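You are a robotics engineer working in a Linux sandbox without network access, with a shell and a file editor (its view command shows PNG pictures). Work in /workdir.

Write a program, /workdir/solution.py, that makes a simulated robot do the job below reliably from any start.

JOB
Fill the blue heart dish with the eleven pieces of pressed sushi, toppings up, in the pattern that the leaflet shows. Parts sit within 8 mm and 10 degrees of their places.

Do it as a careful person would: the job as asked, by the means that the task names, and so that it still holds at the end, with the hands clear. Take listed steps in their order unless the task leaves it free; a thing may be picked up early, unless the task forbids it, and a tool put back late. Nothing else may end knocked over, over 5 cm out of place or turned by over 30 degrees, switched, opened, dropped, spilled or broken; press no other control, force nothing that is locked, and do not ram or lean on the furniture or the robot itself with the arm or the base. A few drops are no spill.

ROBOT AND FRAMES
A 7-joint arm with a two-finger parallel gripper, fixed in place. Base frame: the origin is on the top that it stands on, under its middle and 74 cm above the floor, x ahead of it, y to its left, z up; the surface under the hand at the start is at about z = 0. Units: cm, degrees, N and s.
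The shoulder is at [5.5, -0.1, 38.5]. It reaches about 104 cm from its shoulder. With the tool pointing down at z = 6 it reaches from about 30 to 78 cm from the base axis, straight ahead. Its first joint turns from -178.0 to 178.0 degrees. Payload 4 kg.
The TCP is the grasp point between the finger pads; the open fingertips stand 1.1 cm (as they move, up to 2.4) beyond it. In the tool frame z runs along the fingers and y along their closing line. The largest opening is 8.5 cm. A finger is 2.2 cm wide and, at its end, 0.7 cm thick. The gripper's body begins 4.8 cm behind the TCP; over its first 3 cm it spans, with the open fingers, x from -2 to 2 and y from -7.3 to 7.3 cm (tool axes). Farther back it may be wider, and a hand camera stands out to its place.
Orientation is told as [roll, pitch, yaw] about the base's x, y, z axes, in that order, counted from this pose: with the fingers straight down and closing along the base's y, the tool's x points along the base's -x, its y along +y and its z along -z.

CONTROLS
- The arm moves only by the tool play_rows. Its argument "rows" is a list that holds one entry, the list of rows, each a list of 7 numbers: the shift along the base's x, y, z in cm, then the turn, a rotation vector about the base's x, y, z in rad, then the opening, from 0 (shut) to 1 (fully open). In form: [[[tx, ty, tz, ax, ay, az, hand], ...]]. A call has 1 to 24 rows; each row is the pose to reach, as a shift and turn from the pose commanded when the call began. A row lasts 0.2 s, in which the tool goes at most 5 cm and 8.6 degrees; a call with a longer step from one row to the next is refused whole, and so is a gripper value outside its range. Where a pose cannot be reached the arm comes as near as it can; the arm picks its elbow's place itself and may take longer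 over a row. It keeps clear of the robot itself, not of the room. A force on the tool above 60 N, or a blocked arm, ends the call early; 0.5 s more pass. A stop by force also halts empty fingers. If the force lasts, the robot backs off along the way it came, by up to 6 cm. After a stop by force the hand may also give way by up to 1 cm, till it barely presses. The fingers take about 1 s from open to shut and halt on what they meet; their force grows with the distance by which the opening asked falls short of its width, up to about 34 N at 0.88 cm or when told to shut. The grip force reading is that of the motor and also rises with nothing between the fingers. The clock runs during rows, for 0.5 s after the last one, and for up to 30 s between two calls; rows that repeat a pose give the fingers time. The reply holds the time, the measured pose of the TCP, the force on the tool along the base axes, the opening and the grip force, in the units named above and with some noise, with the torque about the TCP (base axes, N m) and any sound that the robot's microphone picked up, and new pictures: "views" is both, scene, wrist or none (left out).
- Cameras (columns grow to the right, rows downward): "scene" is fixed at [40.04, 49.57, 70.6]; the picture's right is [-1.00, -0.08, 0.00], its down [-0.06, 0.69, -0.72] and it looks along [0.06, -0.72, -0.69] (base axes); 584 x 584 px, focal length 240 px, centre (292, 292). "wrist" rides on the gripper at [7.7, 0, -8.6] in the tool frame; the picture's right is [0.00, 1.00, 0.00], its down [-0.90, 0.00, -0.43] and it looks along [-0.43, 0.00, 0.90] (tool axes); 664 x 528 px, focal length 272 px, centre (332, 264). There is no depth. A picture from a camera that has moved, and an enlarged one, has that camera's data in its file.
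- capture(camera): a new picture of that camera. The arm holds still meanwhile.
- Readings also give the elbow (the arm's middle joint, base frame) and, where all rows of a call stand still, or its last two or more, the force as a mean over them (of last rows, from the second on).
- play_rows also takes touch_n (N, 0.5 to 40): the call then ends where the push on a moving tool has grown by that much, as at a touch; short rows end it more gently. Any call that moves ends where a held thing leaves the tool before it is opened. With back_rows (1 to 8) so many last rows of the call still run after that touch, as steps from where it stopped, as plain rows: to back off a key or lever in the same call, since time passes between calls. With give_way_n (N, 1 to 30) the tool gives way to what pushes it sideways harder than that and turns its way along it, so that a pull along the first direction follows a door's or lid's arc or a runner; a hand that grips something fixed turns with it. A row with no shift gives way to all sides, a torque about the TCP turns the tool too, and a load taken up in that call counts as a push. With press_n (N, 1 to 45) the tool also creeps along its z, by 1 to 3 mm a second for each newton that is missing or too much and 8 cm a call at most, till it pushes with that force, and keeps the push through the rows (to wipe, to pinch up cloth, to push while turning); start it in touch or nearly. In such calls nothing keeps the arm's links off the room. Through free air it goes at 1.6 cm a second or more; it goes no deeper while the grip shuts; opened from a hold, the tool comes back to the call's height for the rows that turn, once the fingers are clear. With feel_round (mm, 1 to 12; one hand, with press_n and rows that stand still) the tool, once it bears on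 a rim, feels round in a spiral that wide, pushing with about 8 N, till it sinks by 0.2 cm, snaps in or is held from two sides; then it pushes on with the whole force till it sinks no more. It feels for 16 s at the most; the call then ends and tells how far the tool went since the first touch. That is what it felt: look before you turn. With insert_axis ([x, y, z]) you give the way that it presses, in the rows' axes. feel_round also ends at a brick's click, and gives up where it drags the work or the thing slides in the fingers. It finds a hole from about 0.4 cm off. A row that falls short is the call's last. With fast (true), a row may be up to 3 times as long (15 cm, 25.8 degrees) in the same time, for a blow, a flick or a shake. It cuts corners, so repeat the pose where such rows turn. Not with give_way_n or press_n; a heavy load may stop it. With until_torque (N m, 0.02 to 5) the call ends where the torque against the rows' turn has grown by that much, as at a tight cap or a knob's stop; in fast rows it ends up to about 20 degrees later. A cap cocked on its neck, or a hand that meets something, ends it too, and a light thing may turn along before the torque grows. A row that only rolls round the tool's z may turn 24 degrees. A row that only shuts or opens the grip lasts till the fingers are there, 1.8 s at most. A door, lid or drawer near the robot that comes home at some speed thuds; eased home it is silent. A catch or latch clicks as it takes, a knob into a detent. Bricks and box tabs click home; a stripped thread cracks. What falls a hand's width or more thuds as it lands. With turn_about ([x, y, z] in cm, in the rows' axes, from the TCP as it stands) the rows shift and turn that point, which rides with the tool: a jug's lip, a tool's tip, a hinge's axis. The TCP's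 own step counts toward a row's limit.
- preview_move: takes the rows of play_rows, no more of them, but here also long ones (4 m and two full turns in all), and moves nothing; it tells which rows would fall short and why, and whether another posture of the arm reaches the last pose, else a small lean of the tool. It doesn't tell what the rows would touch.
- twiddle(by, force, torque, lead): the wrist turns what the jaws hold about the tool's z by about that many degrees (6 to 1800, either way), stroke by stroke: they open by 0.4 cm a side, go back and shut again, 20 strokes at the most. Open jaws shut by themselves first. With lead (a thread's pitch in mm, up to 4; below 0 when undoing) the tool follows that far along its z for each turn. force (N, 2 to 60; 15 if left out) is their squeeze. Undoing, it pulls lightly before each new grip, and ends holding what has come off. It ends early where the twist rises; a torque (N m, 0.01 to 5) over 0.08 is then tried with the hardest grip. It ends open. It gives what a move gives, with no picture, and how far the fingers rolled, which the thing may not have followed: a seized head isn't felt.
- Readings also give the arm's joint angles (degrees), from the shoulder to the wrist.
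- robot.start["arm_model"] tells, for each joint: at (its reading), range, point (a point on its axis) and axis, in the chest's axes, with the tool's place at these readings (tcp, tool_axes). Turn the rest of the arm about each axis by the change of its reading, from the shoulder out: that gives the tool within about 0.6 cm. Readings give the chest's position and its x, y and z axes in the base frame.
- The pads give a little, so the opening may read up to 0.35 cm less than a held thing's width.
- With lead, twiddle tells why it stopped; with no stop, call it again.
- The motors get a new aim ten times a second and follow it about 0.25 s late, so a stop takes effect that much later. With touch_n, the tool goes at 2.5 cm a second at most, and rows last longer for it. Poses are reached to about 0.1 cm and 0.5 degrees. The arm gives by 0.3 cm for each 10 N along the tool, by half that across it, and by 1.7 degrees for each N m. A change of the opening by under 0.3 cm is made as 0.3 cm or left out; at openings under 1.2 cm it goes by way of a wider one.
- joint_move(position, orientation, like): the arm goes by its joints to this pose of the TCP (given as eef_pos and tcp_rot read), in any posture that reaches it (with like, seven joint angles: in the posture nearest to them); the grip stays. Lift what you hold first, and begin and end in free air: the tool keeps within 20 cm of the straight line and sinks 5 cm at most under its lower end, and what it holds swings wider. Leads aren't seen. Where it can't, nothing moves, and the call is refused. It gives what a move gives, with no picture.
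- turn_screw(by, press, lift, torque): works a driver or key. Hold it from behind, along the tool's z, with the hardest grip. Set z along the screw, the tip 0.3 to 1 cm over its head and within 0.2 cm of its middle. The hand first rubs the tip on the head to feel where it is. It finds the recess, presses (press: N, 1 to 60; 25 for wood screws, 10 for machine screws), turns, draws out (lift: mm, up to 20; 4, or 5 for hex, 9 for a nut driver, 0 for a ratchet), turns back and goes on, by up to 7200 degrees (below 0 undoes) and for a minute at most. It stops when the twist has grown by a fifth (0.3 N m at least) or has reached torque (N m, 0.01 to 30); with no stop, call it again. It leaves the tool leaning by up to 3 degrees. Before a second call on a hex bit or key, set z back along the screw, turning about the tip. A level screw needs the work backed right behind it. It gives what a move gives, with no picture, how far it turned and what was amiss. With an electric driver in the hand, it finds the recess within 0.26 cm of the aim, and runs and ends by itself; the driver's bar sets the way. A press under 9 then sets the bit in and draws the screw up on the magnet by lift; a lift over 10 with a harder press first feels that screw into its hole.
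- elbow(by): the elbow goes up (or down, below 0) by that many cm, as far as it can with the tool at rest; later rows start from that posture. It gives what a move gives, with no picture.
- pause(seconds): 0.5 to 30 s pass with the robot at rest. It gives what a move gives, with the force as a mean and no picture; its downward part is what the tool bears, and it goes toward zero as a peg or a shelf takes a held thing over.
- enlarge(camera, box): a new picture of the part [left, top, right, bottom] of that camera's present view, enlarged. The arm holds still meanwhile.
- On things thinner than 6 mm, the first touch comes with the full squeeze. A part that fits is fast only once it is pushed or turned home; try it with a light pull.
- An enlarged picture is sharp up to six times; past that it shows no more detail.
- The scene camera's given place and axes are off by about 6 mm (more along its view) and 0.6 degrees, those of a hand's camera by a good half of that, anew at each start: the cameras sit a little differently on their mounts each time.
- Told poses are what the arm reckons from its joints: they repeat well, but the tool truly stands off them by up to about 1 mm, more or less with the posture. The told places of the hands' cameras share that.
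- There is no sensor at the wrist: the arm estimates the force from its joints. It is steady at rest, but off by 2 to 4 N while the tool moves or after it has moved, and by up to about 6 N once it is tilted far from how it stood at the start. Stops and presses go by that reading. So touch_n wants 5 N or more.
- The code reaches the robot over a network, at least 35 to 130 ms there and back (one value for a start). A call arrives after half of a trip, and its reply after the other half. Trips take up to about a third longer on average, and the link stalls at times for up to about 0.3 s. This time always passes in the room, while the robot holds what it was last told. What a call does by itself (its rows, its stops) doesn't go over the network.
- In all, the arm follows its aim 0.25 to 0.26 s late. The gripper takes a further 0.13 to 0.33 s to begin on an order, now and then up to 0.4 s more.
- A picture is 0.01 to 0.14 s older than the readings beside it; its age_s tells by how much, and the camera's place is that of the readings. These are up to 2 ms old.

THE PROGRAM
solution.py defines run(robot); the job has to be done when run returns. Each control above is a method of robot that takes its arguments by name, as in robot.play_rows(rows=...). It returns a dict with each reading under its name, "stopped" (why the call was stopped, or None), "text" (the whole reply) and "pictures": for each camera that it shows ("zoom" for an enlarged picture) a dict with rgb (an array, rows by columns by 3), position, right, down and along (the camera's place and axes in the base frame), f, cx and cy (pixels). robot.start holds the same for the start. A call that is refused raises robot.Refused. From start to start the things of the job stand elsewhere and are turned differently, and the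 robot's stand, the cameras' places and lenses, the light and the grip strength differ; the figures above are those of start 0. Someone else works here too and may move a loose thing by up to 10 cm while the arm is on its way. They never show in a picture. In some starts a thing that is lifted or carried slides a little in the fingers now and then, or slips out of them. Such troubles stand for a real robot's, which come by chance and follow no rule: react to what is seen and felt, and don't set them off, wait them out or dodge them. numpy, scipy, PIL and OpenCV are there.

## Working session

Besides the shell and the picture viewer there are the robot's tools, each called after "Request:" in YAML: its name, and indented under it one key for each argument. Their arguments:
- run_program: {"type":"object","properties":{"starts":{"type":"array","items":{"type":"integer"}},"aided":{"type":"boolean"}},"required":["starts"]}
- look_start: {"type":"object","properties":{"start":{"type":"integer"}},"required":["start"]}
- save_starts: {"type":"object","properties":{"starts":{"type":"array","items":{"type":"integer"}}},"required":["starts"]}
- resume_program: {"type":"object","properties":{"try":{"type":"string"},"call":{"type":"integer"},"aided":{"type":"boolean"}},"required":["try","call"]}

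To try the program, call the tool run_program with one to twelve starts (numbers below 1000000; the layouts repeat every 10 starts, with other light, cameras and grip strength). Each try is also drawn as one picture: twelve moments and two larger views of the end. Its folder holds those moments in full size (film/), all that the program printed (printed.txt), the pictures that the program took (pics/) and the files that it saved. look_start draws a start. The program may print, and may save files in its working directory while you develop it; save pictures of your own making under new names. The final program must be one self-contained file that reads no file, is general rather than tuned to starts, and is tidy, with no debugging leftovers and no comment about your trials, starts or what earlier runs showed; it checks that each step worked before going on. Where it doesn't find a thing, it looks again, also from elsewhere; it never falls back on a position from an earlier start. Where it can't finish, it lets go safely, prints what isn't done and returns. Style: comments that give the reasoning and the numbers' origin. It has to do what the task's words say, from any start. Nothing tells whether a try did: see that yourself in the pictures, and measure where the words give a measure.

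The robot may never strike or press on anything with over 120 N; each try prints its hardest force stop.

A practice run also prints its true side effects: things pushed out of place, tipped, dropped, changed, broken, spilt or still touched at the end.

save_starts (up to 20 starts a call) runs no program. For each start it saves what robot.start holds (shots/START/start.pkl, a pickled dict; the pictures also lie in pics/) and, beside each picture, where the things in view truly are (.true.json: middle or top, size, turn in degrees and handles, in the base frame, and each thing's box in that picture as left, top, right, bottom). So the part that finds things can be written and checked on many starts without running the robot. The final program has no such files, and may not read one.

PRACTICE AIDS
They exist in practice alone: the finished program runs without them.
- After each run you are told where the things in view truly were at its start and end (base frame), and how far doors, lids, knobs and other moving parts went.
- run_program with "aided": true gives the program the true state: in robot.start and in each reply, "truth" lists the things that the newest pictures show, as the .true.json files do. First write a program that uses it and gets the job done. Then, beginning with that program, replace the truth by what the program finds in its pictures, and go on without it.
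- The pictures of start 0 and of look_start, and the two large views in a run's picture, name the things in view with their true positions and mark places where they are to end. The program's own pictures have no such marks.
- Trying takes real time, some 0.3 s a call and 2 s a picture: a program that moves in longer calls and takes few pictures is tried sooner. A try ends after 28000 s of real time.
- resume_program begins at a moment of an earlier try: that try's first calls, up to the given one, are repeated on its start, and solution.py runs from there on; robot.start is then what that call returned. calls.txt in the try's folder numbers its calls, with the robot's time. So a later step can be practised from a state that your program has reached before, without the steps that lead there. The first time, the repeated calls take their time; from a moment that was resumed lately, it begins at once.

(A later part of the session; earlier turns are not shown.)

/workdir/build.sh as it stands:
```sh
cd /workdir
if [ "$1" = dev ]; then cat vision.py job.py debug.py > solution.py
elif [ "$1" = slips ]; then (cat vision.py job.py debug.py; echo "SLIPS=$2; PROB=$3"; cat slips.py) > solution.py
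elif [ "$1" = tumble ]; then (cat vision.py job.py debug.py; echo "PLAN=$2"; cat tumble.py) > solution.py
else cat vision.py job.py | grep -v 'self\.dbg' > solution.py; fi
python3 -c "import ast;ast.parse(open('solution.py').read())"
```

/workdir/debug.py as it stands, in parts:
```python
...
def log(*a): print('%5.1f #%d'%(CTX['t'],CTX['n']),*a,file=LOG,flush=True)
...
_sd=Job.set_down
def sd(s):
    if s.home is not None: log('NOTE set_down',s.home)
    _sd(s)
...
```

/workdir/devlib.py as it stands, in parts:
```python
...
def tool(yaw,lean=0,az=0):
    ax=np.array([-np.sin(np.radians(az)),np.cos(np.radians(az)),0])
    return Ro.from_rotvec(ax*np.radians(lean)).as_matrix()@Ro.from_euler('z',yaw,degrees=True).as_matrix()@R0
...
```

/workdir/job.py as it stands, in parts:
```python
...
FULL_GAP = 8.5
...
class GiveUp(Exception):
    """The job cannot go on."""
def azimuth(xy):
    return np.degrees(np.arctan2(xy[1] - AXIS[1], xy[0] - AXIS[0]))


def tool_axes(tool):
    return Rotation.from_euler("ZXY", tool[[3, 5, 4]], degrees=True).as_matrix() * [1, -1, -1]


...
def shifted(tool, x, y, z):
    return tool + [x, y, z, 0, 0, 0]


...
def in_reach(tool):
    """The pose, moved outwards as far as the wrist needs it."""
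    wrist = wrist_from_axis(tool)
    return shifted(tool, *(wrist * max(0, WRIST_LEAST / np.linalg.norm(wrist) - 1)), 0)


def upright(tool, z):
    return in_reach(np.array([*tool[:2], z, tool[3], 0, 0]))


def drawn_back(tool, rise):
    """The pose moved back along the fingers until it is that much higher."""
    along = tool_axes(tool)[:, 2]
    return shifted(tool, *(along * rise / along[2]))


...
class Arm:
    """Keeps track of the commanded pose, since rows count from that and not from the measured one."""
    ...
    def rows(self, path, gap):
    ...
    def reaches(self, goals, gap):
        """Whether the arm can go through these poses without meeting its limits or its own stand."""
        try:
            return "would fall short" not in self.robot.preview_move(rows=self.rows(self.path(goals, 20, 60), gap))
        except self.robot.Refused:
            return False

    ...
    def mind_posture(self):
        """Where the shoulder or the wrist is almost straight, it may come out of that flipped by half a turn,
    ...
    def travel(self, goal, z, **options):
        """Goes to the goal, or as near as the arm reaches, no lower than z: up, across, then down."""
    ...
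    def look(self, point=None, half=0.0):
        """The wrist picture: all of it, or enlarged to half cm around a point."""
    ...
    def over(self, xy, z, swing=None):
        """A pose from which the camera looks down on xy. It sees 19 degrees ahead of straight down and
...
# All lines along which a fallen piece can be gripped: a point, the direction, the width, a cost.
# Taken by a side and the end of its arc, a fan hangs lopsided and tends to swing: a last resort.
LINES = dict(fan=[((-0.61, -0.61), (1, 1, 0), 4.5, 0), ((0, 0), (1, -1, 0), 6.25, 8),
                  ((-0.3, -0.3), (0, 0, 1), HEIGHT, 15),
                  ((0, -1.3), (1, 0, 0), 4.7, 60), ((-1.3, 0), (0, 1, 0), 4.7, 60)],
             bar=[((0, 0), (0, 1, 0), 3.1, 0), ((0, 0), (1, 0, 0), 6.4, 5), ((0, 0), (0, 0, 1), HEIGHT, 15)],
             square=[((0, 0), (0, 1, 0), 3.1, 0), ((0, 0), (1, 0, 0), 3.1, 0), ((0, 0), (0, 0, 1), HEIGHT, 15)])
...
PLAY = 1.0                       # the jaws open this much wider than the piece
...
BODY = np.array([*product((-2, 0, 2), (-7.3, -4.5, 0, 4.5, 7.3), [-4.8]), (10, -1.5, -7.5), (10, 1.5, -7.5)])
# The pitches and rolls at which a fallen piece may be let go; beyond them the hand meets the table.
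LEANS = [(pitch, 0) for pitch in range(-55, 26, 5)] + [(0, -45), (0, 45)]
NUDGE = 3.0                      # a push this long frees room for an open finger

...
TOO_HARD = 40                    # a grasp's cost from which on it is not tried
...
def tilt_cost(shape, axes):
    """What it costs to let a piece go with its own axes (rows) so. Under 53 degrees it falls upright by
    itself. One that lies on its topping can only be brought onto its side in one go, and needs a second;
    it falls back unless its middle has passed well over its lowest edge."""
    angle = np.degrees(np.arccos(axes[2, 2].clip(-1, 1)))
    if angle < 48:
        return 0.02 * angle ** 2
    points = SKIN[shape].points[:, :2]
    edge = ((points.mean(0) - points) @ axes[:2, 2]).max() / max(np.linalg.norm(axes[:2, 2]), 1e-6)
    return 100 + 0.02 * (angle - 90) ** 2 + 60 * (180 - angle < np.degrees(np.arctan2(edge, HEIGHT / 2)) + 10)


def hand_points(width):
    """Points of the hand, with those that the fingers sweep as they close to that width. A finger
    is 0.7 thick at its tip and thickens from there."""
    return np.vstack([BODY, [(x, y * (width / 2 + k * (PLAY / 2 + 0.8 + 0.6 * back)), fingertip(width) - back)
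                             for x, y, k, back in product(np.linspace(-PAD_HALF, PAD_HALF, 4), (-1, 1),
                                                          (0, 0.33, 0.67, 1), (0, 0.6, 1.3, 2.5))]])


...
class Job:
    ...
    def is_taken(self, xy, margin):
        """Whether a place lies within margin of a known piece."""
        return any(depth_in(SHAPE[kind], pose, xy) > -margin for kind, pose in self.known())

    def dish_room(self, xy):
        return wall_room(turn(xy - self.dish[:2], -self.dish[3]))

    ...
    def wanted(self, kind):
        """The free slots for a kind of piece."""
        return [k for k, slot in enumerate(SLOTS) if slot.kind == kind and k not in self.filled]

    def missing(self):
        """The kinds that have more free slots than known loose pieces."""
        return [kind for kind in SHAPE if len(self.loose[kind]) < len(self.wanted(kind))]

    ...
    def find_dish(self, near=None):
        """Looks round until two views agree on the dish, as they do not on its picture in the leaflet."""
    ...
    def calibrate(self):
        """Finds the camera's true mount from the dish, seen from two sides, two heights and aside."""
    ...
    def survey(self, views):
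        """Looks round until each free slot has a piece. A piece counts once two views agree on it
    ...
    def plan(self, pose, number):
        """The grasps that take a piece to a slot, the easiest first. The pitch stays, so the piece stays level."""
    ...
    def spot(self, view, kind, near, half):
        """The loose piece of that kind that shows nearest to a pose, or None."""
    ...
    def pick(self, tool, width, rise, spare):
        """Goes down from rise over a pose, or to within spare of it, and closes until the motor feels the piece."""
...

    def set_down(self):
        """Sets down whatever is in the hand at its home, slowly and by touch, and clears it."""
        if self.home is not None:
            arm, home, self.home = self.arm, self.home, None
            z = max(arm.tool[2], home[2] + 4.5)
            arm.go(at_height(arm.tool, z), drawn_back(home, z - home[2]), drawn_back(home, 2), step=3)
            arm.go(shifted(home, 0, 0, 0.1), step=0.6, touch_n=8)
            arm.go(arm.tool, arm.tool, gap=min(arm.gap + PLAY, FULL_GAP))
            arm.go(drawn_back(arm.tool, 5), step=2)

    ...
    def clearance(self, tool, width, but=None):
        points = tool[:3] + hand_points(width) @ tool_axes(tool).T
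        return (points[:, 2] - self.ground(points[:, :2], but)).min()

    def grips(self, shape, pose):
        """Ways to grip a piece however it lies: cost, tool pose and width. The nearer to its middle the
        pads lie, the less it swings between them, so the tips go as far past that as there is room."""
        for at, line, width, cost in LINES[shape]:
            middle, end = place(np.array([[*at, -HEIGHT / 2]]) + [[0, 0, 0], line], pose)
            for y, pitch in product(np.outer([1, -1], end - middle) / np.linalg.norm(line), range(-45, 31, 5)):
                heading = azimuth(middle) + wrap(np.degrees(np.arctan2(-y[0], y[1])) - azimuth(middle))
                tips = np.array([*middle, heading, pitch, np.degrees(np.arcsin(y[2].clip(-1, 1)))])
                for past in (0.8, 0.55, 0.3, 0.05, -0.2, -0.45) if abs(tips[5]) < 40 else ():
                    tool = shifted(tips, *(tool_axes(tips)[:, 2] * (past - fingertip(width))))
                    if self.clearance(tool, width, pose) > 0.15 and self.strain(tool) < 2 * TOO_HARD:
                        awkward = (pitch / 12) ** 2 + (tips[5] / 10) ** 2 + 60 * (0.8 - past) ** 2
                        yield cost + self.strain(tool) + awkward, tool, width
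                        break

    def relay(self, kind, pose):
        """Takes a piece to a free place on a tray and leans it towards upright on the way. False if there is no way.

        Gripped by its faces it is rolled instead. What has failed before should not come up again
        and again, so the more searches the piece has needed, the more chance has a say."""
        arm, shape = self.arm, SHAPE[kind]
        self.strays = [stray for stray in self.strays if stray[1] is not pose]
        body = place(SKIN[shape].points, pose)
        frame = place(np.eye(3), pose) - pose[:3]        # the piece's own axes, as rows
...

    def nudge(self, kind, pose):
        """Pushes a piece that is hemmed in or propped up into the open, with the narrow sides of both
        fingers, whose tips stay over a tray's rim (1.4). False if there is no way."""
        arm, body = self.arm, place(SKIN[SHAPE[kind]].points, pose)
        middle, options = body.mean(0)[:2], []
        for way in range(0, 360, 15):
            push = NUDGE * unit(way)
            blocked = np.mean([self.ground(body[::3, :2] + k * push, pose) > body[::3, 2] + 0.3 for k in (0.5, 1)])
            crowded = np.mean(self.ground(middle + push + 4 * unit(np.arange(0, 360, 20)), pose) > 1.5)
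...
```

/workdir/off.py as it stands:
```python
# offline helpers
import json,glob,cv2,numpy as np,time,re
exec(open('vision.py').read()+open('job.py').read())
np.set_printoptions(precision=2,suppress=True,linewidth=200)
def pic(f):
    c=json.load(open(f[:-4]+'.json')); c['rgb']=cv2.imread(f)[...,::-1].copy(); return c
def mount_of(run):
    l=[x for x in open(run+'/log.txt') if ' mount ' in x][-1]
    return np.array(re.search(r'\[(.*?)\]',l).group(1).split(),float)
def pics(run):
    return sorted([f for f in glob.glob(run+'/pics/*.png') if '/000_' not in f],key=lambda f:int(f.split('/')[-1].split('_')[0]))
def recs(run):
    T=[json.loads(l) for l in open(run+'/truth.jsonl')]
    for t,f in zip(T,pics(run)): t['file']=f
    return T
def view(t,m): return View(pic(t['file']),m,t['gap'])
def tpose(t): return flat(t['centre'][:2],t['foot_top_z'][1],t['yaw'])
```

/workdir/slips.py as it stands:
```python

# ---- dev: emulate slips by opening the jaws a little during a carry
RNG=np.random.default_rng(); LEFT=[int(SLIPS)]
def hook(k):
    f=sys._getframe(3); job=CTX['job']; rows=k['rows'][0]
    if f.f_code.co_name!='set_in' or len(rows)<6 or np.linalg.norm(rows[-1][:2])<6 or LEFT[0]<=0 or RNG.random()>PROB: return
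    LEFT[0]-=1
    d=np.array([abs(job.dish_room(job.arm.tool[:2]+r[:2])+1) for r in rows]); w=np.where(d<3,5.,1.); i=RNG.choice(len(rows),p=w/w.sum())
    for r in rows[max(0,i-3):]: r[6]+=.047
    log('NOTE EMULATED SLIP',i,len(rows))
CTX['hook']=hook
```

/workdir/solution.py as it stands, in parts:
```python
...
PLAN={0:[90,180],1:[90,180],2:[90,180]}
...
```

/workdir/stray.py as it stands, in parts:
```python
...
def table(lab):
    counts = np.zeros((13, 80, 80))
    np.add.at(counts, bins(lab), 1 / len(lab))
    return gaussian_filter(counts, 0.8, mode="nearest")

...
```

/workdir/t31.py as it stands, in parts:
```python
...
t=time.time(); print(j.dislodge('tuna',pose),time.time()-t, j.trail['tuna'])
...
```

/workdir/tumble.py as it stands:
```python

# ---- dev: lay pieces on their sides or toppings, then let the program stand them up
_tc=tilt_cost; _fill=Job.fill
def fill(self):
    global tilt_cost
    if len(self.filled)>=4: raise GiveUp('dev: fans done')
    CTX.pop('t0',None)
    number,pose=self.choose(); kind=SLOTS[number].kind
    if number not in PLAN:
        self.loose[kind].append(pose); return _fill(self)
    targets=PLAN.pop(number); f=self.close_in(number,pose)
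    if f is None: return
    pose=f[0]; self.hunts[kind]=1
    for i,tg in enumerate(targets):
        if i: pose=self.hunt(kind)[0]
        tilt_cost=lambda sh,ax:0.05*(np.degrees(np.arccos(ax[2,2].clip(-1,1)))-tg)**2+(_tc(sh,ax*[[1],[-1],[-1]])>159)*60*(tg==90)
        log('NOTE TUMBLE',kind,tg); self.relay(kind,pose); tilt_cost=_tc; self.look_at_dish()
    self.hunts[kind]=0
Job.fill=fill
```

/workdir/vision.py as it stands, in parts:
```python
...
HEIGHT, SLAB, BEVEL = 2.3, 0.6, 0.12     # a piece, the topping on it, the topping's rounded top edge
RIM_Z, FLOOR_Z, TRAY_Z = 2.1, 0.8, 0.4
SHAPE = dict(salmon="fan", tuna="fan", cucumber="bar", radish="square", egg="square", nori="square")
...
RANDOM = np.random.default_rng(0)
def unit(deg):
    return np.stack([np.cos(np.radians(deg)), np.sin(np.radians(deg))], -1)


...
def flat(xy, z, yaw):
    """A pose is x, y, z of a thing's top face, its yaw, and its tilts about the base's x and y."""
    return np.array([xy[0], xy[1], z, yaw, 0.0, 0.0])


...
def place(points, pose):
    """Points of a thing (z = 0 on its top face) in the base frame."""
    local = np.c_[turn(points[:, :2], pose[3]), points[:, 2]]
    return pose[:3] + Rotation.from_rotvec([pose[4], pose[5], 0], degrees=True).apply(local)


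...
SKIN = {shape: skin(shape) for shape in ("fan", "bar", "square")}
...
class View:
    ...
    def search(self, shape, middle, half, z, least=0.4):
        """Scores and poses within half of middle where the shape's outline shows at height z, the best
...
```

```bash
cd /workdir && cat > flip.py <<'E'

# ---- dev: where does a flip lose its turn?
_tc=tilt_cost; _go=Arm.go; ON=[0]
def near(kind,p):
    T=[t for t in CTX['truth'] or [] if t['name'].startswith(kind)]
    return min(T,key=lambda t:np.linalg.norm(np.array(t['centre'][:2])-p[:2])) if T else None
def go(s,*g,**k):
    r=_go(s,*g,**k)
    if ON[0] and sys._getframe(1).f_code.co_name in('relay','set_down'):
        s.robot.capture(camera='wrist'); t=near(ON[0],s.tool)
        log('NOTE   stage',s.tool.round(1),'gap %.1f'%s.gap,t and (t['centre'],t['tilt'],t['foot_top_z']))
    return r
Arm.go=go
def work(self):
    global tilt_cost
    views=self.find_dish(); self.calibrate(); self.survey(views)
    fans=[(k,p) for k in('salmon','tuna') for p in self.loose[k]]; full=LINES['fan']; n=0
    tilt_cost=lambda sh,ax:0.05*(np.degrees(np.arccos(ax[2,2].clip(-1,1)))-90)**2
    for kind,pose in fans:
        for rep in range(3):
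            n+=1; LINES['fan']=[full[n%2]]
            self.loose[kind]=[p for p in self.loose[kind] if p is not pose]; self.hunts[kind]=1
            log('NOTE FLIP',kind,n%2,pose[:4]); ON[0]=kind; ok=self.relay(kind,pose); ON[0]=0; self.strays=[]
            xy=self.trail[kind][0] if ok else pose[:2]
            self.arm.travel(self.arm.over(xy,20),20,gap=FULL_GAP); self.arm.mind_posture(); v=self.arm.look(); t=near(kind,xy); log('NOTE RESULT',ok,t['centre'],t['tilt'])
            pose=flat(t['centre'][:2],t['foot_top_z'][1],t['yaw'])
            if t['tilt']<3 and ok:
                pose=self.spot(self.arm.look(pose[:3],7),kind,pose,2)
            if pose is None: break
            self.loose[kind].append(pose)
            if t['tilt']>=3: break
Job.work=work
E
cat vision.py job.py debug.py flip.py > solution.py
```

```text
(no output)
```

Request:
run_program:
  starts: [136]
  aided: true

```text
start 136: the program ran to its end; ended at 369 s after 264 calls; force stops 0; side effects: none; picture: runs/041_start136/film.png
truly, at the start (base frame, cm): heart dish middle [32.7, -5.2, 1.1], turned -131.0 degrees; salmon sushi fan middle [57.1, 4.4, 1.6], turned -127.0 degrees; salmon sushi fan middle [15.0, -16.1, 1.6], turned -56.0 degrees; tuna sushi fan middle [18.1, -34.8, 1.6], turned -136.0 degrees; tuna sushi fan middle [54.1, 23.0, 1.6], turned -42.0 degrees; cucumber sushi bar middle [51.9, 11.2, 1.6], turned -133.0 degrees; cucumber sushi bar middle [8.4, -24.4, 1.6], turned -50.0 degrees; radish sushi square middle [64.6, 11.7, 1.6], turned -129.0 degrees; radish sushi square middle [25.6, -27.7, 1.6], turned -142.0 degrees; egg sushi square middle [46.1, 16.3, 1.6], turned -147.0 degrees; egg sushi square middle [19.8, -22.3, 1.6],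 turned -124.0 degrees; nori sushi square middle [59.5, 17.6, 1.6], turned -134.0 degrees; steel sushi tray middle [55.4, 14.0, 0.7], turned -137.0 degrees; napkin middle [68.4, 31.4, 2.3], its own corners [[67.9, 29.7, 0.1], [76.0, 26.1, 0.2], [65.6, 36.9, 5.3], [64.8, 41.1, 0.1]], 15% lying open; sushi heart leaflet middle [56.7, -21.2, 13.3], turned -136.0 degrees
truly, at the end (base frame, cm): heart dish middle [32.7, -5.2, 1.1], turned -131.0 degrees; salmon sushi fan middle [14.6, -21.4, 1.6], turned -82.0 degrees; salmon sushi fan middle [16.2, -26.0, 1.6], turned -170.0 degrees; tuna sushi fan middle [19.6, -30.6, 2.8], turned 42.0 degrees; tuna sushi fan middle [53.6, 19.8, 1.6], turned 41.0 degrees; cucumber sushi bar middle [51.9, 11.2, 1.6], turned -133.0 degrees; cucumber sushi bar middle [8.2, -24.6, 1.6], turned -52.0 degrees; radish sushi square middle [67.1, 10.0, 1.6], turned -127.0 degrees; radish sushi square middle [25.6, -27.7, 1.6], turned -142.0 degrees; egg sushi square middle [46.1, 16.3, 1.6], turned -147.0 degrees; egg sushi square middle [19.8, -22.3, 1.6], turned -124.0 degrees; nori sushi square middle [59.5, 17.6, 1.6], turned -134.0 degrees; brown sushi tray middle [16.3, -25.2, 0.7], turned -136.0 degrees; sushi heart leaflet middle [56.7, -21.2, 13.3], turned -136.0 degrees
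Not in place: salmon, salmon, tuna, tuna, cucumber, cucumber, radish, nori, egg, egg, radish
```

```bash
cd /workdir; grep -E "FLIP|stage|RESULT|relay pick" runs/041*/log.txt | sed -E 's/  +/ /g; s/NOTE //; s/stage //' | awk '/FLIP/{n=0} {n++} n!=5 || 1' | python3 -c "
import sys,re
cur=[]
for l in sys.stdin:
    if 'FLIP' in l: print(l.strip()[:70])
    elif 'pick' in l: print('   ',l.split('pick')[1].strip())
    elif 'RESULT' in l: print('    ',' | '.join(cur)); print('    ',l.split('#')[1].strip()); cur=[]
    else:
        m=re.search(r'#(\d+) \[(.*?)\] gap (\S+) \((\[.*?\]), (\d+), (\[.*?\])',l)
        if m: t=m[2].split(); cur.append('#%s z%s p%s t%s f%s'%(m[1],t[2],t[4],m[5],eval(m[6])[0]))
"
```

```text
51.7 #27 FLIP salmon 1 [ 56.88 4.24 2.7 234. ]
    True [56.8 4.77 2.71 99. 25. 0. ] gap 6.15 -> 5.57 10.9 N
     #40 z4.2 p25. t19 f0.3 | #43 z8.1 p-55. t0 f0.4 | #45 z5.1 p-55. t0 f0.4 | #47 z3.2 p-55. t0 f0.4 | #49 z3.2 p-55. t0 f0.4 | #51 z8.2 p-55. t0 f0.4 | #54 z12. p0. t0 f0.4
     56 RESULT True [56.4, 4.4, 1.6] 0
98.3 #57 FLIP salmon 0 [ 56.23 4.41 2.69 -128.17]
    True [56.82 5.35 3.03 6.83 25. 0. ] gap 4.40 -> 4.40 0.7 N
     #66 z4.5 p25. t0 f1.9 | #70 z10.1 p-50. t65 f4.9 | #72 z7.1 p-50. t65 f1.9 | #74 z5.2 p-50. t60 f0.2 | #76 z5.2 p-50. t0 f0.4 | #78 z10.2 p-50. t0 f0.4 | #80 z12. p0. t0 f0.4
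     82 RESULT True [11.9, -21.5, 1.6] 0
136.0 #83 FLIP salmon 1 [ 11.84 -21.49 2.79 5.29]
    True [ 11.43 -21.98 2.75 -129.71 30. 0. ] gap 6.15 -> 6.16 0.9 N
     #101 z4.2 p30. t21 f0.3 | #104 z8.4 p-40. t0 f0.4 | #106 z5.4 p-40. t0 f0.4 | #108 z3.5 p-40. t0 f0.4 | #110 z3.5 p-40. t0 f0.4 | #112 z8.5 p-40. t0 f0.4 | #114 z12. p0. t0 f0.4
     116 RESULT True [15.0, -16.0, 1.6] 0
173.6 #117 FLIP salmon 0 [ 14.87 -16.07 2.7 300. ]
    True [ 13.86 -16.52 3.04 -105. 25. 0. ] gap 4.40 -> 4.45 0.4 N
     #127 z4.5 p25. t0 f1.9 | #131 z10.1 p-50. t0 f0.4 | #133 z7.1 p-50. t0 f0.4 | #135 z5.2 p-50. t0 f0.4 | #137 z5.2 p-50. t0 f0.4 | #139 z10.2 p-50. t0 f0.4 | #141 z12. p0. t0 f0.4
     143 RESULT True [14.6, -21.5, 1.6] 180
210.3 #143 FLIP tuna 1 [ 54.02 22.82 2.7 318. ]
    True [ 52.94 22.76 2.63 3. -45. 0. ] gap 6.15 -> 6.16 0.6 N
     #158 z4.1 p-45. t17 f0.6 | #160 z8.8 p25. t0 f0.4 | #162 z5.8 p25. t0 f0.4 | #164 z3.9 p25. t0 f0.4 | #166 z3.9 p25. t0 f0.4 | #168 z8.9 p25. t0 f0.4 | #171 z12. p0. t0 f0.4
     173 RESULT True [54.1, 22.4, 1.6] 0
247.7 #174 FLIP tuna 0 [ 53.97 22.36 2.74 -46.11]
    True [53.12 23.19 3.01 88.89 30. 0. ] gap 4.40 -> 4.45 0.4 N
     #192 z4.5 p30. t0 f1.9 | #194 z10.2 p-45. t0 f0.4 | #196 z7.2 p-45. t0 f0.4 | #198 z5.3 p-45. t0 f0.4 | #200 z5.3 p-45. t0 f0.4 | #202 z10.3 p-45. t0 f0.4 | #204 z12. p0. t0 f0.4
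     206 RESULT True [53.7, 19.5, 1.6] 0
282.9 #207 FLIP tuna 1 [53.61 19.4 2.68 42.38]
    True [ 53.67 20.71 3.09 -92.62 -40. 0. ] gap 6.15 -> 5.91 13.0 N
     #219 z4.6 p-40. t0 f0.4 | #222 z10.9 p25. t0 f0.4 | #224 z7.9 p25. t0 f0.4 | #226 z6. p25. t0 f0.4 | #228 z6. p25. t0 f0.4 | #230 z11. p25. t0 f0.4 | #232 z12. p0. t0 f0.4
     234 RESULT True [53.6, 19.8, 1.6] 0
321.3 #235 FLIP tuna 0 [ 17.75 -34.9 2.7 222. ]
    True [ 17.1 -34. 3.04 -183. 25. 0. ] gap 4.40 -> 4.45 0.8 N
     #247 z4.5 p25. t0 f1.9 | #251 z10.2 p-45. t64 f4.4 | #253 z7.2 p-45. t64 f1.4 | #255 z5.3 p-45. t50 f0.2 | #257 z5.3 p-45. t74 f0.4 | #259 z10.3 p-45. t90 f0.4 | #261 z12. p0. t90 f0.4
     263 RESULT True [19.6, -30.6, 2.8] 90
```

```bash
cd /workdir && cp job.py job_v5.py && python3 - <<'E'
s=open('job.py').read()
def rep(a,b):
    global s
    assert s.count(a)==1,(s.count(a),a); s=s.replace(a,b)
rep('''# Taken by a side and the end of its arc, a fan hangs lopsided and tends to swing: a last resort.
LINES = dict(fan=[((-0.61, -0.61), (1, 1, 0), 4.5, 0), ((0, 0), (1, -1, 0), 6.25, 8),
                  ((-0.3, -0.3), (0, 0, 1), HEIGHT, 15),
''','''# Taken by an end of its arc, a fan hangs lopsided and tends to swing out: a last resort.
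LINES = dict(fan=[((-0.61, -0.61), (1, 1, 0), 4.5, 0), ((-0.3, -0.3), (0, 0, 1), HEIGHT, 15),
                  ((0, 0), (1, -1, 0), 6.25, 50),
''')
rep('''((0, -1.3), (1, 0, 0), 4.7, 60), ((-1.3, 0), (0, 1, 0), 4.7, 60)],''','''((0, -1.3), (1, 0, 0), 4.7, 70), ((-1.3, 0), (0, 1, 0), 4.7, 70)],''')
rep('''6.25, 50),
                  ((0, -1.3)''','''6.25, 70), ((0, -1.3)''')
rep('''# The pitches and rolls at which a fallen piece may be let go; beyond them the hand meets the table.
LEANS = [(pitch, 0) for pitch in range(-55, 26, 5)] + [(0, -45), (0, 45)]
''','''# The pitches and rolls to which a fallen piece can be turned. Beyond them, and beyond a pitch of
# STEEPEST, the hand meets the table; from there on the piece pivots between the pads.
LEANS = [(pitch, 0) for pitch in range(-75, 26, 5)] + [(0, -45), (0, 45)]
STEEPEST = -50
''')
rep("(180 - angle < np.degrees(np.arctan2(edge, HEIGHT / 2)) + 10)","(180 - angle < np.degrees(np.arctan2(edge, HEIGHT / 2)) + 17)")
rep('''def hand_points(width):''','''def leaning(point, heading, lean):
    return np.array([*point, heading, max(lean[0], STEEPEST), lean[1]])


def rolled(body, grip, xy, heading, lean):
    """Tool poses that put a gripped piece on a tray at xy just as it lay, and then roll it over its lowest
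    edge. Turned in the air it would slide out of so light a grip. The pads' middle is 1.3 beyond the TCP."""
    path, points = [], None
    for part in np.linspace(grip[4:], lean, 10):
        axes = tool_axes(np.array([0, 0, 0, heading, *part]))
        before, points = points, (body - grip[:3]) @ tool_axes(grip) @ axes.T
        foot = points[:, 2].argmin()
        xy = xy + (before - points)[foot, :2] if path else xy - points.mean(0)[:2]
        tool = leaning([*xy, TRAY_Z - points[foot, 2]], heading, part)
        path.append(shifted(tool, *(1.3 * (axes - tool_axes(tool))[:, 2])))
    return path


def hand_points(width):''')
rep("range(-45, 31, 5)):","range(-30, 31, 5)):")
rep('''    def set_down(self):
        """Sets down whatever is in the hand at its home, slowly and by touch, and clears it."""''','''    def set_down(self, *roll):
        """Sets down whatever is in the hand at its home, by touch, takes it on through these poses, and clears it."""''')
rep('''            arm.go(shifted(home, 0, 0, 0.1), step=0.6, touch_n=8)
''','''            if arm.go(shifted(home, 0, 0, 0.1), step=0.6, touch_n=8):
                arm.go(*roll, step=0.6)
''')
a=s.index("    def relay(self, kind, pose):"); b=s.index("    def nudge(self")
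s=s[:a]+'''    def relays(self, kind, pose):
        """Ways to take a piece to a free place on a tray and turn it towards upright there: the grip, its
        width, the place, and the hand's heading and last lean; the best first. What has failed before should
        not come up again and again, so the more searches the piece has needed, the more chance has a say."""
        shape, frame = SHAPE[kind], place(np.eye(3), pose) - pose[:3]

        def turned(grip, heading, lean):
            """The piece's own axes, as rows."""
            return frame @ tool_axes(grip) @ tool_axes(np.array([0, 0, 0, heading, *lean])).T

        turns, options = [], []
        for cost, grip, width in self.grips(shape, pose):
            cost += RANDOM.exponential(6 * max(0, self.hunts[kind] - 1))
            turns += [(cost + tilt_cost(shape, turned(grip, 0, lean)) + (np.hypot(*lean) / 15) ** 2, grip, width, lean)
                      for lean in LEANS]
        turns.sort(key=lambda t: t[0])
        gaps = [(a + b) / 2 for a, b in combinations(self.tray_places, 2) if 9 < np.linalg.norm(a - b) < 14]
        places = [xy for xy in [*self.tray_places, *gaps, pose[:2]]
                  if not self.is_taken(xy, 3.5) and self.dish_room(xy) < -4]
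        for (cost, grip, width, lean), xy, swing in product(turns[:60], places, range(-150, 151, 30)):
            heading, way = azimuth(xy) + swing, np.linalg.norm(xy - pose[:2])
            strain = max(self.strain(leaning([*xy, 4], heading, part)) for part in (grip[4:], lean))
            axes = turned(grip, heading, lean)
            # Left on its side, it is easiest to stand up with the topping away from the robot.
            cost += 15 * (axes[2, 2] < 0.6) * (1 - axes[2, :2] @ unit(azimuth(xy)))
            lands = flat(xy, TRAY_Z + HEIGHT, np.degrees(np.arctan2(axes[0, 1], axes[0, 0])))
            if strain < TOO_HARD:
                options.append((cost + strain + 0.1 * way + 20 * (way < 2), lands, (grip, width, xy, heading, lean)))
        for _, lands, option in sorted(options, key=lambda o: o[0])[:400]:
            if all(self.plan(lands, k)[0].cost < TOO_HARD for k in self.wanted(kind)):
                yield option

    def relay(self, kind, pose):
        """Takes a piece to a tray and turns it towards upright there. False if there is no way."""
        arm, body, strays = self.arm, place(SKIN[SHAPE[kind]].points, pose), self.strays
        self.strays = [stray for stray in strays if stray[1] is not pose]
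        for grip, width, xy, heading, lean in self.relays(kind, pose):
            roll = rolled(body, grip, xy, heading, lean)
            lifts = [max(0, 0.05 - self.clearance(tool, width)) for tool in roll]
            roll = [shifted(tool, 0, 0, lift) for tool, lift in zip(roll, lifts)]
            ways = [in_reach(drawn_back(grip, 9)), grip, drawn_back(grip, 6), drawn_back(roll[0], 6), roll[0], roll[-1]]
            if max(lifts) < 0.5 and not self.is_taken(roll[-1][:2], 2) and arm.reaches(ways, width + PLAY):
                break
        else:
            self.strays = strays
            return False
        self.trail[kind] = [pose[:2]]
        arm.travel(ways[0], 14, gap=width + PLAY)
        if self.pick(grip, width, 3, 0.5):
            self.trail[kind] = list(np.linspace(roll[-1][:2], pose[:2], 3))
            arm.go(shifted(arm.tool, 0, 0, 1.5), step=0.8)
            if arm.go(*ways[2:4], step=3):
                self.home = roll[0]
                self.set_down(*roll[1:])
            self.set_down()
        arm.go(upright(arm.tool, 12))
        return True

'''+s[b:]
open('job.py','w').write(s)
E
grep -n -A3 "^LINES" job.py; awk 'length>120{print FILENAME": "FNR}' job.py vision.py
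sed -i 's/j.set_down=lambda:print(.HOME.,j.home)/j.set_down=lambda *r:r and print("HOME",j.home,"\\n",np.array(r)[[2,5,8]])/' t31.py; python3 t31.py | grep -v "^go\|^travel" | tail -16
```

```text
206:LINES = dict(fan=[((-0.61, -0.61), (1, 1, 0), 4.5, 0), ((-0.3, -0.3), (0, 0, 1), HEIGHT, 15),
207-                  ((0, 0), (1, -1, 0), 6.25, 70), ((0, -1.3), (1, 0, 0), 4.7, 70), ((-1.3, 0), (0, 1, 0), 4.7, 70)],
208-             bar=[((0, 0), (0, 1, 0), 3.1, 0), ((0, 0), (1, 0, 0), 6.4, 5), ((0, 0), (0, 0, 1), HEIGHT, 15)],
209-             square=[((0, 0), (0, 1, 0), 3.1, 0), ((0, 0), (1, 0, 0), 3.1, 0), ((0, 0), (0, 0, 1), HEIGHT, 15)])
nori sushi square [59.5, 17.6, 1.6] -134.0 0
True 1.9372320175170898 [array([ 22.8 , -22.34])]
True 2.159398078918457 [ 22.8  -22.34]
PICK [ 19.34 -30.57   3.17 -74.34  20.    -0.  ]
HOME [ 22.41 -30.95   3.09  -3.11  20.    -0.  ] 
 [[ 21.29 -30.89   4.08  -3.11   0.    -0.  ]
 [ 19.89 -30.81   4.71  -3.11 -20.    -0.  ]
 [ 18.35 -30.73   4.85  -3.11 -40.     0.  ]]
True 28.92707371711731 [ 18.35 -30.73]
True 2.1647214889526367 [ 18.16 -29.95]
PICK [ 22.1  -34.62   3.15 -19.07  10.     2.18]
HOME [ 18.71 -28.26   3.3   84.4   10.     2.18] 
 [[ 18.54 -29.97   4.41  84.4  -18.33   1.46]
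 [ 18.28 -32.05   4.71  84.4  -46.67   0.73]
 [ 18.06 -33.77   4.49  84.4  -50.     0.  ]]
True 17.830801248550415 [ 18.06 -33.77]
```

```bash
cd /workdir && python3 - <<'E'
s=open('job.py').read()
def rep(a,b):
    global s
    assert s.count(a)==1,(s.count(a),a); s=s.replace(a,b)
rep('''            lands = flat(xy, TRAY_Z + HEIGHT, np.degrees(np.arctan2(axes[0, 1], axes[0, 0])))
            if strain < TOO_HARD:
                options.append((cost + strain + 0.1 * way + 20 * (way < 2), lands, (grip, width, xy, heading, lean)))
        for _, lands, option in sorted(options, key=lambda o: o[0])[:400]:
            if all(self.plan(lands, k)[0].cost < TOO_HARD for k in self.wanted(kind)):
                yield option
''','''            if strain < TOO_HARD:
                options.append((cost + strain + 0.1 * way + 20 * (way < 2), axes, grip, width, xy, heading, lean))
        for _, axes, grip, width, xy, heading, lean in sorted(options, key=lambda option: option[0])[:600]:
            roll = rolled(body, grip, xy, heading, lean)
            lifts = [max(0, 0.05 - self.clearance(tool, width)) for tool in roll]        # to keep the fingers free
            lands = flat(roll[-1], TRAY_Z + HEIGHT, np.degrees(np.arctan2(axes[0, 1], axes[0, 0])))
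            if max(lifts) < 0.5 and not self.is_taken(lands[:2], 2) \\
                    and (axes[2, 2] < 0.6 or all(self.plan(lands, k)[0].cost < TOO_HARD for k in self.wanted(kind))):
                yield grip, width, [shifted(tool, 0, 0, lift) for tool, lift in zip(roll, lifts)]
''')
rep('''the grip, its
        width, the place, and the hand's heading and last lean; the best first. What has failed before should
        not come up again and again, so the more searches the piece has needed, the more chance has a say."""
        shape, frame = SHAPE[kind], place(np.eye(3), pose) - pose[:3]
''','''the grip, its
        width and the poses of the roll; the best first. What has failed before should not come up again and
        again, so the more searches the piece has needed, the more chance has a say."""
        shape = SHAPE[kind]
        body, frame = place(SKIN[shape].points, pose), place(np.eye(3), pose) - pose[:3]
''')
rep('''        arm, body, strays = self.arm, place(SKIN[SHAPE[kind]].points, pose), self.strays
''','''        arm, strays = self.arm, self.strays
''')
rep('''        for grip, width, xy, heading, lean in self.relays(kind, pose):
            roll = rolled(body, grip, xy, heading, lean)
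            lifts = [max(0, 0.05 - self.clearance(tool, width)) for tool in roll]
            roll = [shifted(tool, 0, 0, lift) for tool, lift in zip(roll, lifts)]
''','''        for grip, width, roll in self.relays(kind, pose):
''')
rep("            if max(lifts) < 0.5 and not self.is_taken(roll[-1][:2], 2) and arm.reaches(ways, width + PLAY):","            if arm.reaches(ways, width + PLAY):")
open('job.py','w').write(s)
t=open('tumble.py').read()
t=t.replace("    if len(self.filled)>=4: raise GiveUp('dev: fans done')\n","    if not PLAN and not self.missing() and self.failures==0 and CTX.get('last') in self.filled: raise GiveUp('dev: done')\n").replace("targets=PLAN.pop(number);","targets=PLAN.pop(number); CTX['last']=number;")
t+='''
_go=Arm.go
def go(s,*g,**k):
    r=_go(s,*g,**k)
    if sys._getframe(1).f_code.co_name=='set_down' and len(g)>5:
        s.robot.capture(camera='wrist'); T=[t for t in CTX['truth'] if t['name'].split()[0] in SHAPE]
        t=min(T,key=lambda t:np.linalg.norm(np.array(t['centre'][:2])-s.tool[:2])); log('NOTE rolled',r,s.tool.round(1),t['name'][:6],'tilt',t['tilt'],'foot',t['foot_top_z'][0])
    return r
Arm.go=go
'''
open('tumble.py','w').write(t)
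E
awk 'length>120{print FILENAME": "FNR}' job.py vision.py;  python3 t31.py | grep -v "^go\|^travel" | tail -14; bash build.sh tumble "{0:[90,180],1:[90,180],2:[90,180]}"
```

```text
True 2.3007490634918213 [ 22.8  -22.34]
PICK [ 19.34 -30.57   3.17 -74.34  20.    -0.  ]
HOME [ 22.41 -30.95   3.09  -3.11  20.    -0.  ] 
 [[ 21.29 -30.89   4.08  -3.11   0.    -0.  ]
 [ 19.89 -30.81   4.71  -3.11 -20.    -0.  ]
 [ 18.35 -30.73   4.85  -3.11 -40.     0.  ]]
True 11.901143074035645 [ 18.35 -30.73]
True 2.284783363342285 [ 18.16 -29.95]
PICK [ 22.72 -34.84   3.18 -19.07  30.     2.18]
HOME [58.81 11.82  3.32 41.88 30.    2.18] 
 [[ 57.46  10.61   4.85  41.88   1.67   1.46]
 [ 55.71   9.09   5.28  41.88 -26.67   0.73]
 [ 54.     7.65   5.    41.88 -50.     0.  ]]
True 9.060910701751709 [54.    7.65]
```

Request:
run_program:
  starts: [136,131]
  aided: true

```text
start 136: the program crashed; ended at 88 s after 46 calls; force stops 0; side effects: none; picture: runs/042_start136/film.png
truly, at the start (base frame, cm): heart dish middle [32.7, -5.2, 1.1], turned -131.0 degrees; salmon sushi fan middle [57.1, 4.4, 1.6], turned -127.0 degrees; salmon sushi fan middle [15.0, -16.1, 1.6], turned -56.0 degrees; tuna sushi fan middle [18.1, -34.8, 1.6], turned -136.0 degrees; tuna sushi fan middle [54.1, 23.0, 1.6], turned -42.0 degrees; cucumber sushi bar middle [51.9, 11.2, 1.6], turned -133.0 degrees; cucumber sushi bar middle [8.4, -24.4, 1.6], turned -50.0 degrees; radish sushi square middle [64.6, 11.7, 1.6], turned -129.0 degrees; radish sushi square middle [25.6, -27.7, 1.6], turned -142.0 degrees; egg sushi square middle [46.1, 16.3, 1.6], turned -147.0 degrees; egg sushi square middle [19.8, -22.3, 1.6], turned -124.0 degrees; nori sushi square middle [59.5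, 17.6, 1.6], turned -134.0 degrees; steel sushi tray middle [55.4, 14.0, 0.7], turned -137.0 degrees; napkin middle [68.4, 31.4, 2.3], its own corners [[67.9, 29.7, 0.1], [76.0, 26.1, 0.2], [65.6, 36.9, 5.3], [64.8, 41.1, 0.1]], 15% lying open; sushi heart leaflet middle [56.7, -21.2, 13.3], turned -136.0 degrees
truly, at the end (base frame, cm): heart dish middle [32.7, -5.2, 1.1], turned -131.0 degrees; salmon sushi fan middle [60.9, 7.5, 1.6], turned -128.0 degrees; salmon sushi fan middle [15.0, -16.1, 1.6], turned -56.0 degrees; tuna sushi fan middle [18.1, -34.8, 1.6], turned -136.0 degrees; tuna sushi fan middle [54.1, 23.0, 1.6], turned -42.0 degrees; cucumber sushi bar middle [51.9, 11.2, 1.6], turned -133.0 degrees; cucumber sushi bar middle [8.4, -24.4, 1.6], turned -50.0 degrees; radish sushi square middle [64.6, 11.7, 1.6], turned -129.0 degrees; radish sushi square middle [25.6, -27.7, 1.6], turned -142.0 degrees; egg sushi square middle [46.1, 16.3, 1.6], turned -147.0 degrees; egg sushi square middle [19.8, -22.3, 1.6], turned -124.0 degrees; nori sushi square middle [59.5, 17.6, 1.6], turned -134.0 degrees; steel sushi tray middle [55.4, 14.0, 0.7], turned -137.0 degrees; napkin middle [68.4, 31.4, 2.3], its own corners [[67.9, 29.7, 0.1], [76.0, 26.1, 0.2], [65.6, 36.9, 5.3], [64.8, 41.1, 0.1]], 15% lying open; sushi heart leaflet middle [56.7, -21.2, 13.3], turned -136.0 degrees
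Traceback (most recent call last):
  File "solution.py", line 1543, in run
    try: _run(Spy(robot))
         ~~~~^^^^^^^^^^^^
  File "solution.py", line 1424, in run
    job.work()
    ~~~~~~~~^^
  File "solution.py", line 1418, in work
    self.fill()
    ~~~~~~~~~^^
  File "solution.py", line 1563, in fill
    log('NOTE TUMBLE',kind,tg); self.relay(kind,pose); tilt_cost=_tc; self.look_at_dish()
                                ~~~~~~~~~~^^^^^^^^^^^
  File "solution.py", line 1473, in g
    n=len(SN); t=time.time(); r=f(self,*a,**k); m=show(self,a,r,SN[n:])
                                ~^^^^^^^^^^^^^
  File "solution.py", line 1339, in relay
    self.set_down(*roll[1:])
    ~~~~~~~~~~~~~^^^^^^^^^^^
TypeError: sd() takes 1 positional argument but 10 were given

start 131: the program crashed; ended at 76 s after 41 calls; force stops 0; side effects: none; picture: runs/042_start131/film.png
truly, at the start (base frame, cm): heart dish middle [34.6, 1.5, 1.1], turned -138.0 degrees; salmon sushi fan middle [57.3, 5.2, 1.6], turned -126.0 degrees; salmon sushi fan middle [13.6, -16.1, 1.6], turned -49.0 degrees; tuna sushi fan middle [19.0, -34.3, 1.6], turned -129.0 degrees; tuna sushi fan middle [53.8, 23.8, 1.6], turned -41.0 degrees; cucumber sushi bar middle [51.9, 11.9, 1.6], turned -132.0 degrees; cucumber sushi bar middle [8.1, -25.2, 1.6], turned -43.0 degrees; radish sushi square middle [64.6, 12.7, 1.6], turned -128.0 degrees; radish sushi square middle [25.6, -26.3, 1.6], turned -135.0 degrees; egg sushi square middle [46.0, 16.9, 1.6], turned -146.0 degrees; egg sushi square middle [19.2, -21.7, 1.6], turned -117.0 degrees; nori sushi square middle [59.4, 18.5, 1.6], turned -133.0 degrees; brown sushi tray middle [16.1, -25.0, 0.7], turned -129.0 degrees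; sushi heart leaflet middle [57.8, -20.6, 13.3], turned -135.0 degrees
truly, at the end (base frame, cm): heart dish middle [34.6, 1.5, 1.1], turned -138.0 degrees; salmon sushi fan middle [61.1, 8.5, 1.6], turned -125.0 degrees; salmon sushi fan middle [13.6, -16.1, 1.6], turned -49.0 degrees; tuna sushi fan middle [19.0, -34.3, 1.6], turned -129.0 degrees; tuna sushi fan middle [53.8, 23.8, 1.6], turned -41.0 degrees; cucumber sushi bar middle [51.9, 11.9, 1.6], turned -132.0 degrees; cucumber sushi bar middle [8.1, -25.2, 1.6], turned -43.0 degrees; radish sushi square middle [64.6, 12.7, 1.6], turned -128.0 degrees; radish sushi square middle [25.6, -26.3, 1.6], turned -135.0 degrees; egg sushi square middle [46.0, 16.9, 1.6], turned -146.0 degrees; egg sushi square middle [19.2, -21.7, 1.6], turned -117.0 degrees; nori sushi square middle [59.4, 18.5, 1.6], turned -133.0 degrees; steel sushi tray middle [55.3, 14.8, 0.7], turned -136.0 degrees; napkin middle [68.4, 31.4, 2.3], its own corners [[67.9, 29.7, 0.1], [76.0, 26.1, 0.2], [65.5, 36.9, 5.3], [64.8, 41.2, 0.1]], 15% lying open; sushi heart leaflet middle [57.8, -20.6, 13.3], turned -135.0 degrees
Traceback (most recent call last):
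  File "solution.py", line 1543, in run
    try: _run(Spy(robot))
         ~~~~^^^^^^^^^^^^
  File "solution.py", line 1424, in run
    job.work()
    ~~~~~~~~^^
  File "solution.py", line 1418, in work
    self.fill()
    ~~~~~~~~~^^
  File "solution.py", line 1563, in fill
    log('NOTE TUMBLE',kind,tg); self.relay(kind,pose); tilt_cost=_tc; self.look_at_dish()
                                ~~~~~~~~~~^^^^^^^^^^^
  File "solution.py", line 1473, in g
    n=len(SN); t=time.time(); r=f(self,*a,**k); m=show(self,a,r,SN[n:])
                                ~^^^^^^^^^^^^^
  File "solution.py", line 1339, in relay
    self.set_down(*roll[1:])
    ~~~~~~~~~~~~~^^^^^^^^^^^
TypeError: sd() takes 1 positional argument but 10 were given
```

```bash
cd /workdir && python3 - <<'E'
d=open('debug.py').read()
d=d.replace("def sd(s):","def sd(s,*a):").replace("    _sd(s)\n","    _sd(s,*a)\n")
open('debug.py','w').write(d)
E
bash build.sh tumble "{0:[90,180],1:[90,180],2:[90,180]}"; cat > ev6.sh <<'E'
for d in "$@"; do echo == $d; grep -E "NOTE|STOP|GONE|LOST|Error" $d/log.txt | grep -v -E "elbow|measure_n|hunt NOTE|relay NOTE done|failure|left the tool" | sed -E 's/  +/ /g; s/NOTE //; s/locate \[[^]]*\]//; s/ err \[[^]]*\]//; s/stopped in row//; s/; the commanded.*//; s/^ ?[0-9.]+ //; s/([0-9]\.[0-9])[0-9]/\1/g' | cut -c1-100; done
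E
```

```text
(no output)
```

Request:
run_program:
  starts: [136,131]
  aided: true

```text
start 136: the program ran to its end; ended at 701 s after 447 calls; force stops 0; side effects: none; picture: runs/043_start136/film.png
truly, at the start (base frame, cm): heart dish middle [32.7, -5.2, 1.1], turned -131.0 degrees; salmon sushi fan middle [57.1, 4.4, 1.6], turned -127.0 degrees; salmon sushi fan middle [15.0, -16.1, 1.6], turned -56.0 degrees; tuna sushi fan middle [18.1, -34.8, 1.6], turned -136.0 degrees; tuna sushi fan middle [54.1, 23.0, 1.6], turned -42.0 degrees; cucumber sushi bar middle [51.9, 11.2, 1.6], turned -133.0 degrees; cucumber sushi bar middle [8.4, -24.4, 1.6], turned -50.0 degrees; radish sushi square middle [64.6, 11.7, 1.6], turned -129.0 degrees; radish sushi square middle [25.6, -27.7, 1.6], turned -142.0 degrees; egg sushi square middle [46.1, 16.3, 1.6], turned -147.0 degrees; egg sushi square middle [19.8, -22.3, 1.6], turned -124.0 degrees; nori sushi square middle [59.5, 17.6, 1.6], turned -134.0 degrees; steel sushi tray middle [55.4, 14.0, 0.7], turned -137.0 degrees; napkin middle [68.4, 31.4, 2.3], its own corners [[67.9, 29.7, 0.1], [76.0, 26.1, 0.2], [65.6, 36.9, 5.3], [64.8, 41.1, 0.1]], 15% lying open; sushi heart leaflet middle [56.7, -21.2, 13.3], turned -136.0 degrees
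truly, at the end (base frame, cm): heart dish middle [32.7, -5.2, 1.1], turned -131.0 degrees; salmon sushi fan middle [30.3, -12.3, 2.0], turned -176.0 degrees; salmon sushi fan middle [39.6, -1.9, 2.0], turned 1.0 degrees; tuna sushi fan middle [18.1, -34.8, 1.6], turned -136.0 degrees; tuna sushi fan middle [35.1, -12.1, 2.0], turned -86.0 degrees; cucumber sushi bar middle [51.8, 11.3, 1.6], turned -135.0 degrees; cucumber sushi bar middle [8.4, -24.4, 1.6], turned -50.0 degrees; radish sushi square middle [64.6, 11.7, 1.6], turned -129.0 degrees; radish sushi square middle [25.6, -27.7, 1.6], turned -142.0 degrees; egg sushi square middle [46.1, 16.3, 1.6], turned -147.0 degrees; egg sushi square middle [19.8, -22.3, 1.6], turned -124.0 degrees; nori sushi square middle [59.5, 17.6, 1.6], turned -134.0 degrees; sushi heart leaflet middle [56.7, -21.2, 13.3], turned -136.0 degrees; steel sushi tray middle [55.4, 14.0, 0.7], turned -137.0 degrees; brown sushi tray middle [16.3, -25.2, 0.7], turned -136.0 degrees
Stopped: dev: done
Not in place: tuna, cucumber, cucumber, radish, nori, egg, egg, radish

start 131: the program ran to its end; ended at 689 s after 424 calls; force stops 0; side effects: none; picture: runs/043_start131/film.png
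truly, at the start (base frame, cm): heart dish middle [34.6, 1.5, 1.1], turned -138.0 degrees; salmon sushi fan middle [57.3, 5.2, 1.6], turned -126.0 degrees; salmon sushi fan middle [13.6, -16.1, 1.6], turned -49.0 degrees; tuna sushi fan middle [19.0, -34.3, 1.6], turned -129.0 degrees; tuna sushi fan middle [53.8, 23.8, 1.6], turned -41.0 degrees; cucumber sushi bar middle [51.9, 11.9, 1.6], turned -132.0 degrees; cucumber sushi bar middle [8.1, -25.2, 1.6], turned -43.0 degrees; radish sushi square middle [64.6, 12.7, 1.6], turned -128.0 degrees; radish sushi square middle [25.6, -26.3, 1.6], turned -135.0 degrees; egg sushi square middle [46.0, 16.9, 1.6], turned -146.0 degrees; egg sushi square middle [19.2, -21.7, 1.6], turned -117.0 degrees; nori sushi square middle [59.4, 18.5, 1.6], turned -133.0 degrees; brown sushi tray middle [16.1, -25.0, 0.7], turned -129.0 degrees; sushi heart leaflet middle [57.8, -20.6, 13.3], turned -135.0 degrees
truly, at the end (base frame, cm): heart dish middle [34.6, 1.5, 1.1], turned -138.0 degrees; salmon sushi fan middle [31.5, -5.3, 2.0], turned 178.0 degrees; salmon sushi fan middle [41.9, 4.1, 2.0], turned -3.0 degrees; tuna sushi fan middle [36.5, -5.5, 2.0], turned -90.0 degrees; tuna sushi fan middle [53.8, 23.8, 1.6], turned -41.0 degrees; cucumber sushi bar middle [51.9, 11.9, 1.6], turned -132.0 degrees; cucumber sushi bar middle [8.1, -25.2, 1.6], turned -43.0 degrees; radish sushi square middle [64.6, 12.7, 1.6], turned -128.0 degrees; radish sushi square middle [25.6, -26.3, 1.6], turned -135.0 degrees; egg sushi square middle [46.0, 16.9, 1.6], turned -146.0 degrees; egg sushi square middle [19.2, -21.7, 1.6], turned -117.0 degrees; nori sushi square middle [59.4, 18.5, 1.6], turned -133.0 degrees; sushi heart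 leaflet middle [57.8, -20.6, 13.3], turned -135.0 degrees; brown sushi tray middle [16.1, -25.0, 0.7], turned -129.0 degrees; steel sushi tray middle [55.3, 14.8, 0.7], turned -136.0 degrees
Stopped: dev: done
Not in place: tuna, cucumber, cucumber, radish, nori, egg, egg, radish
```

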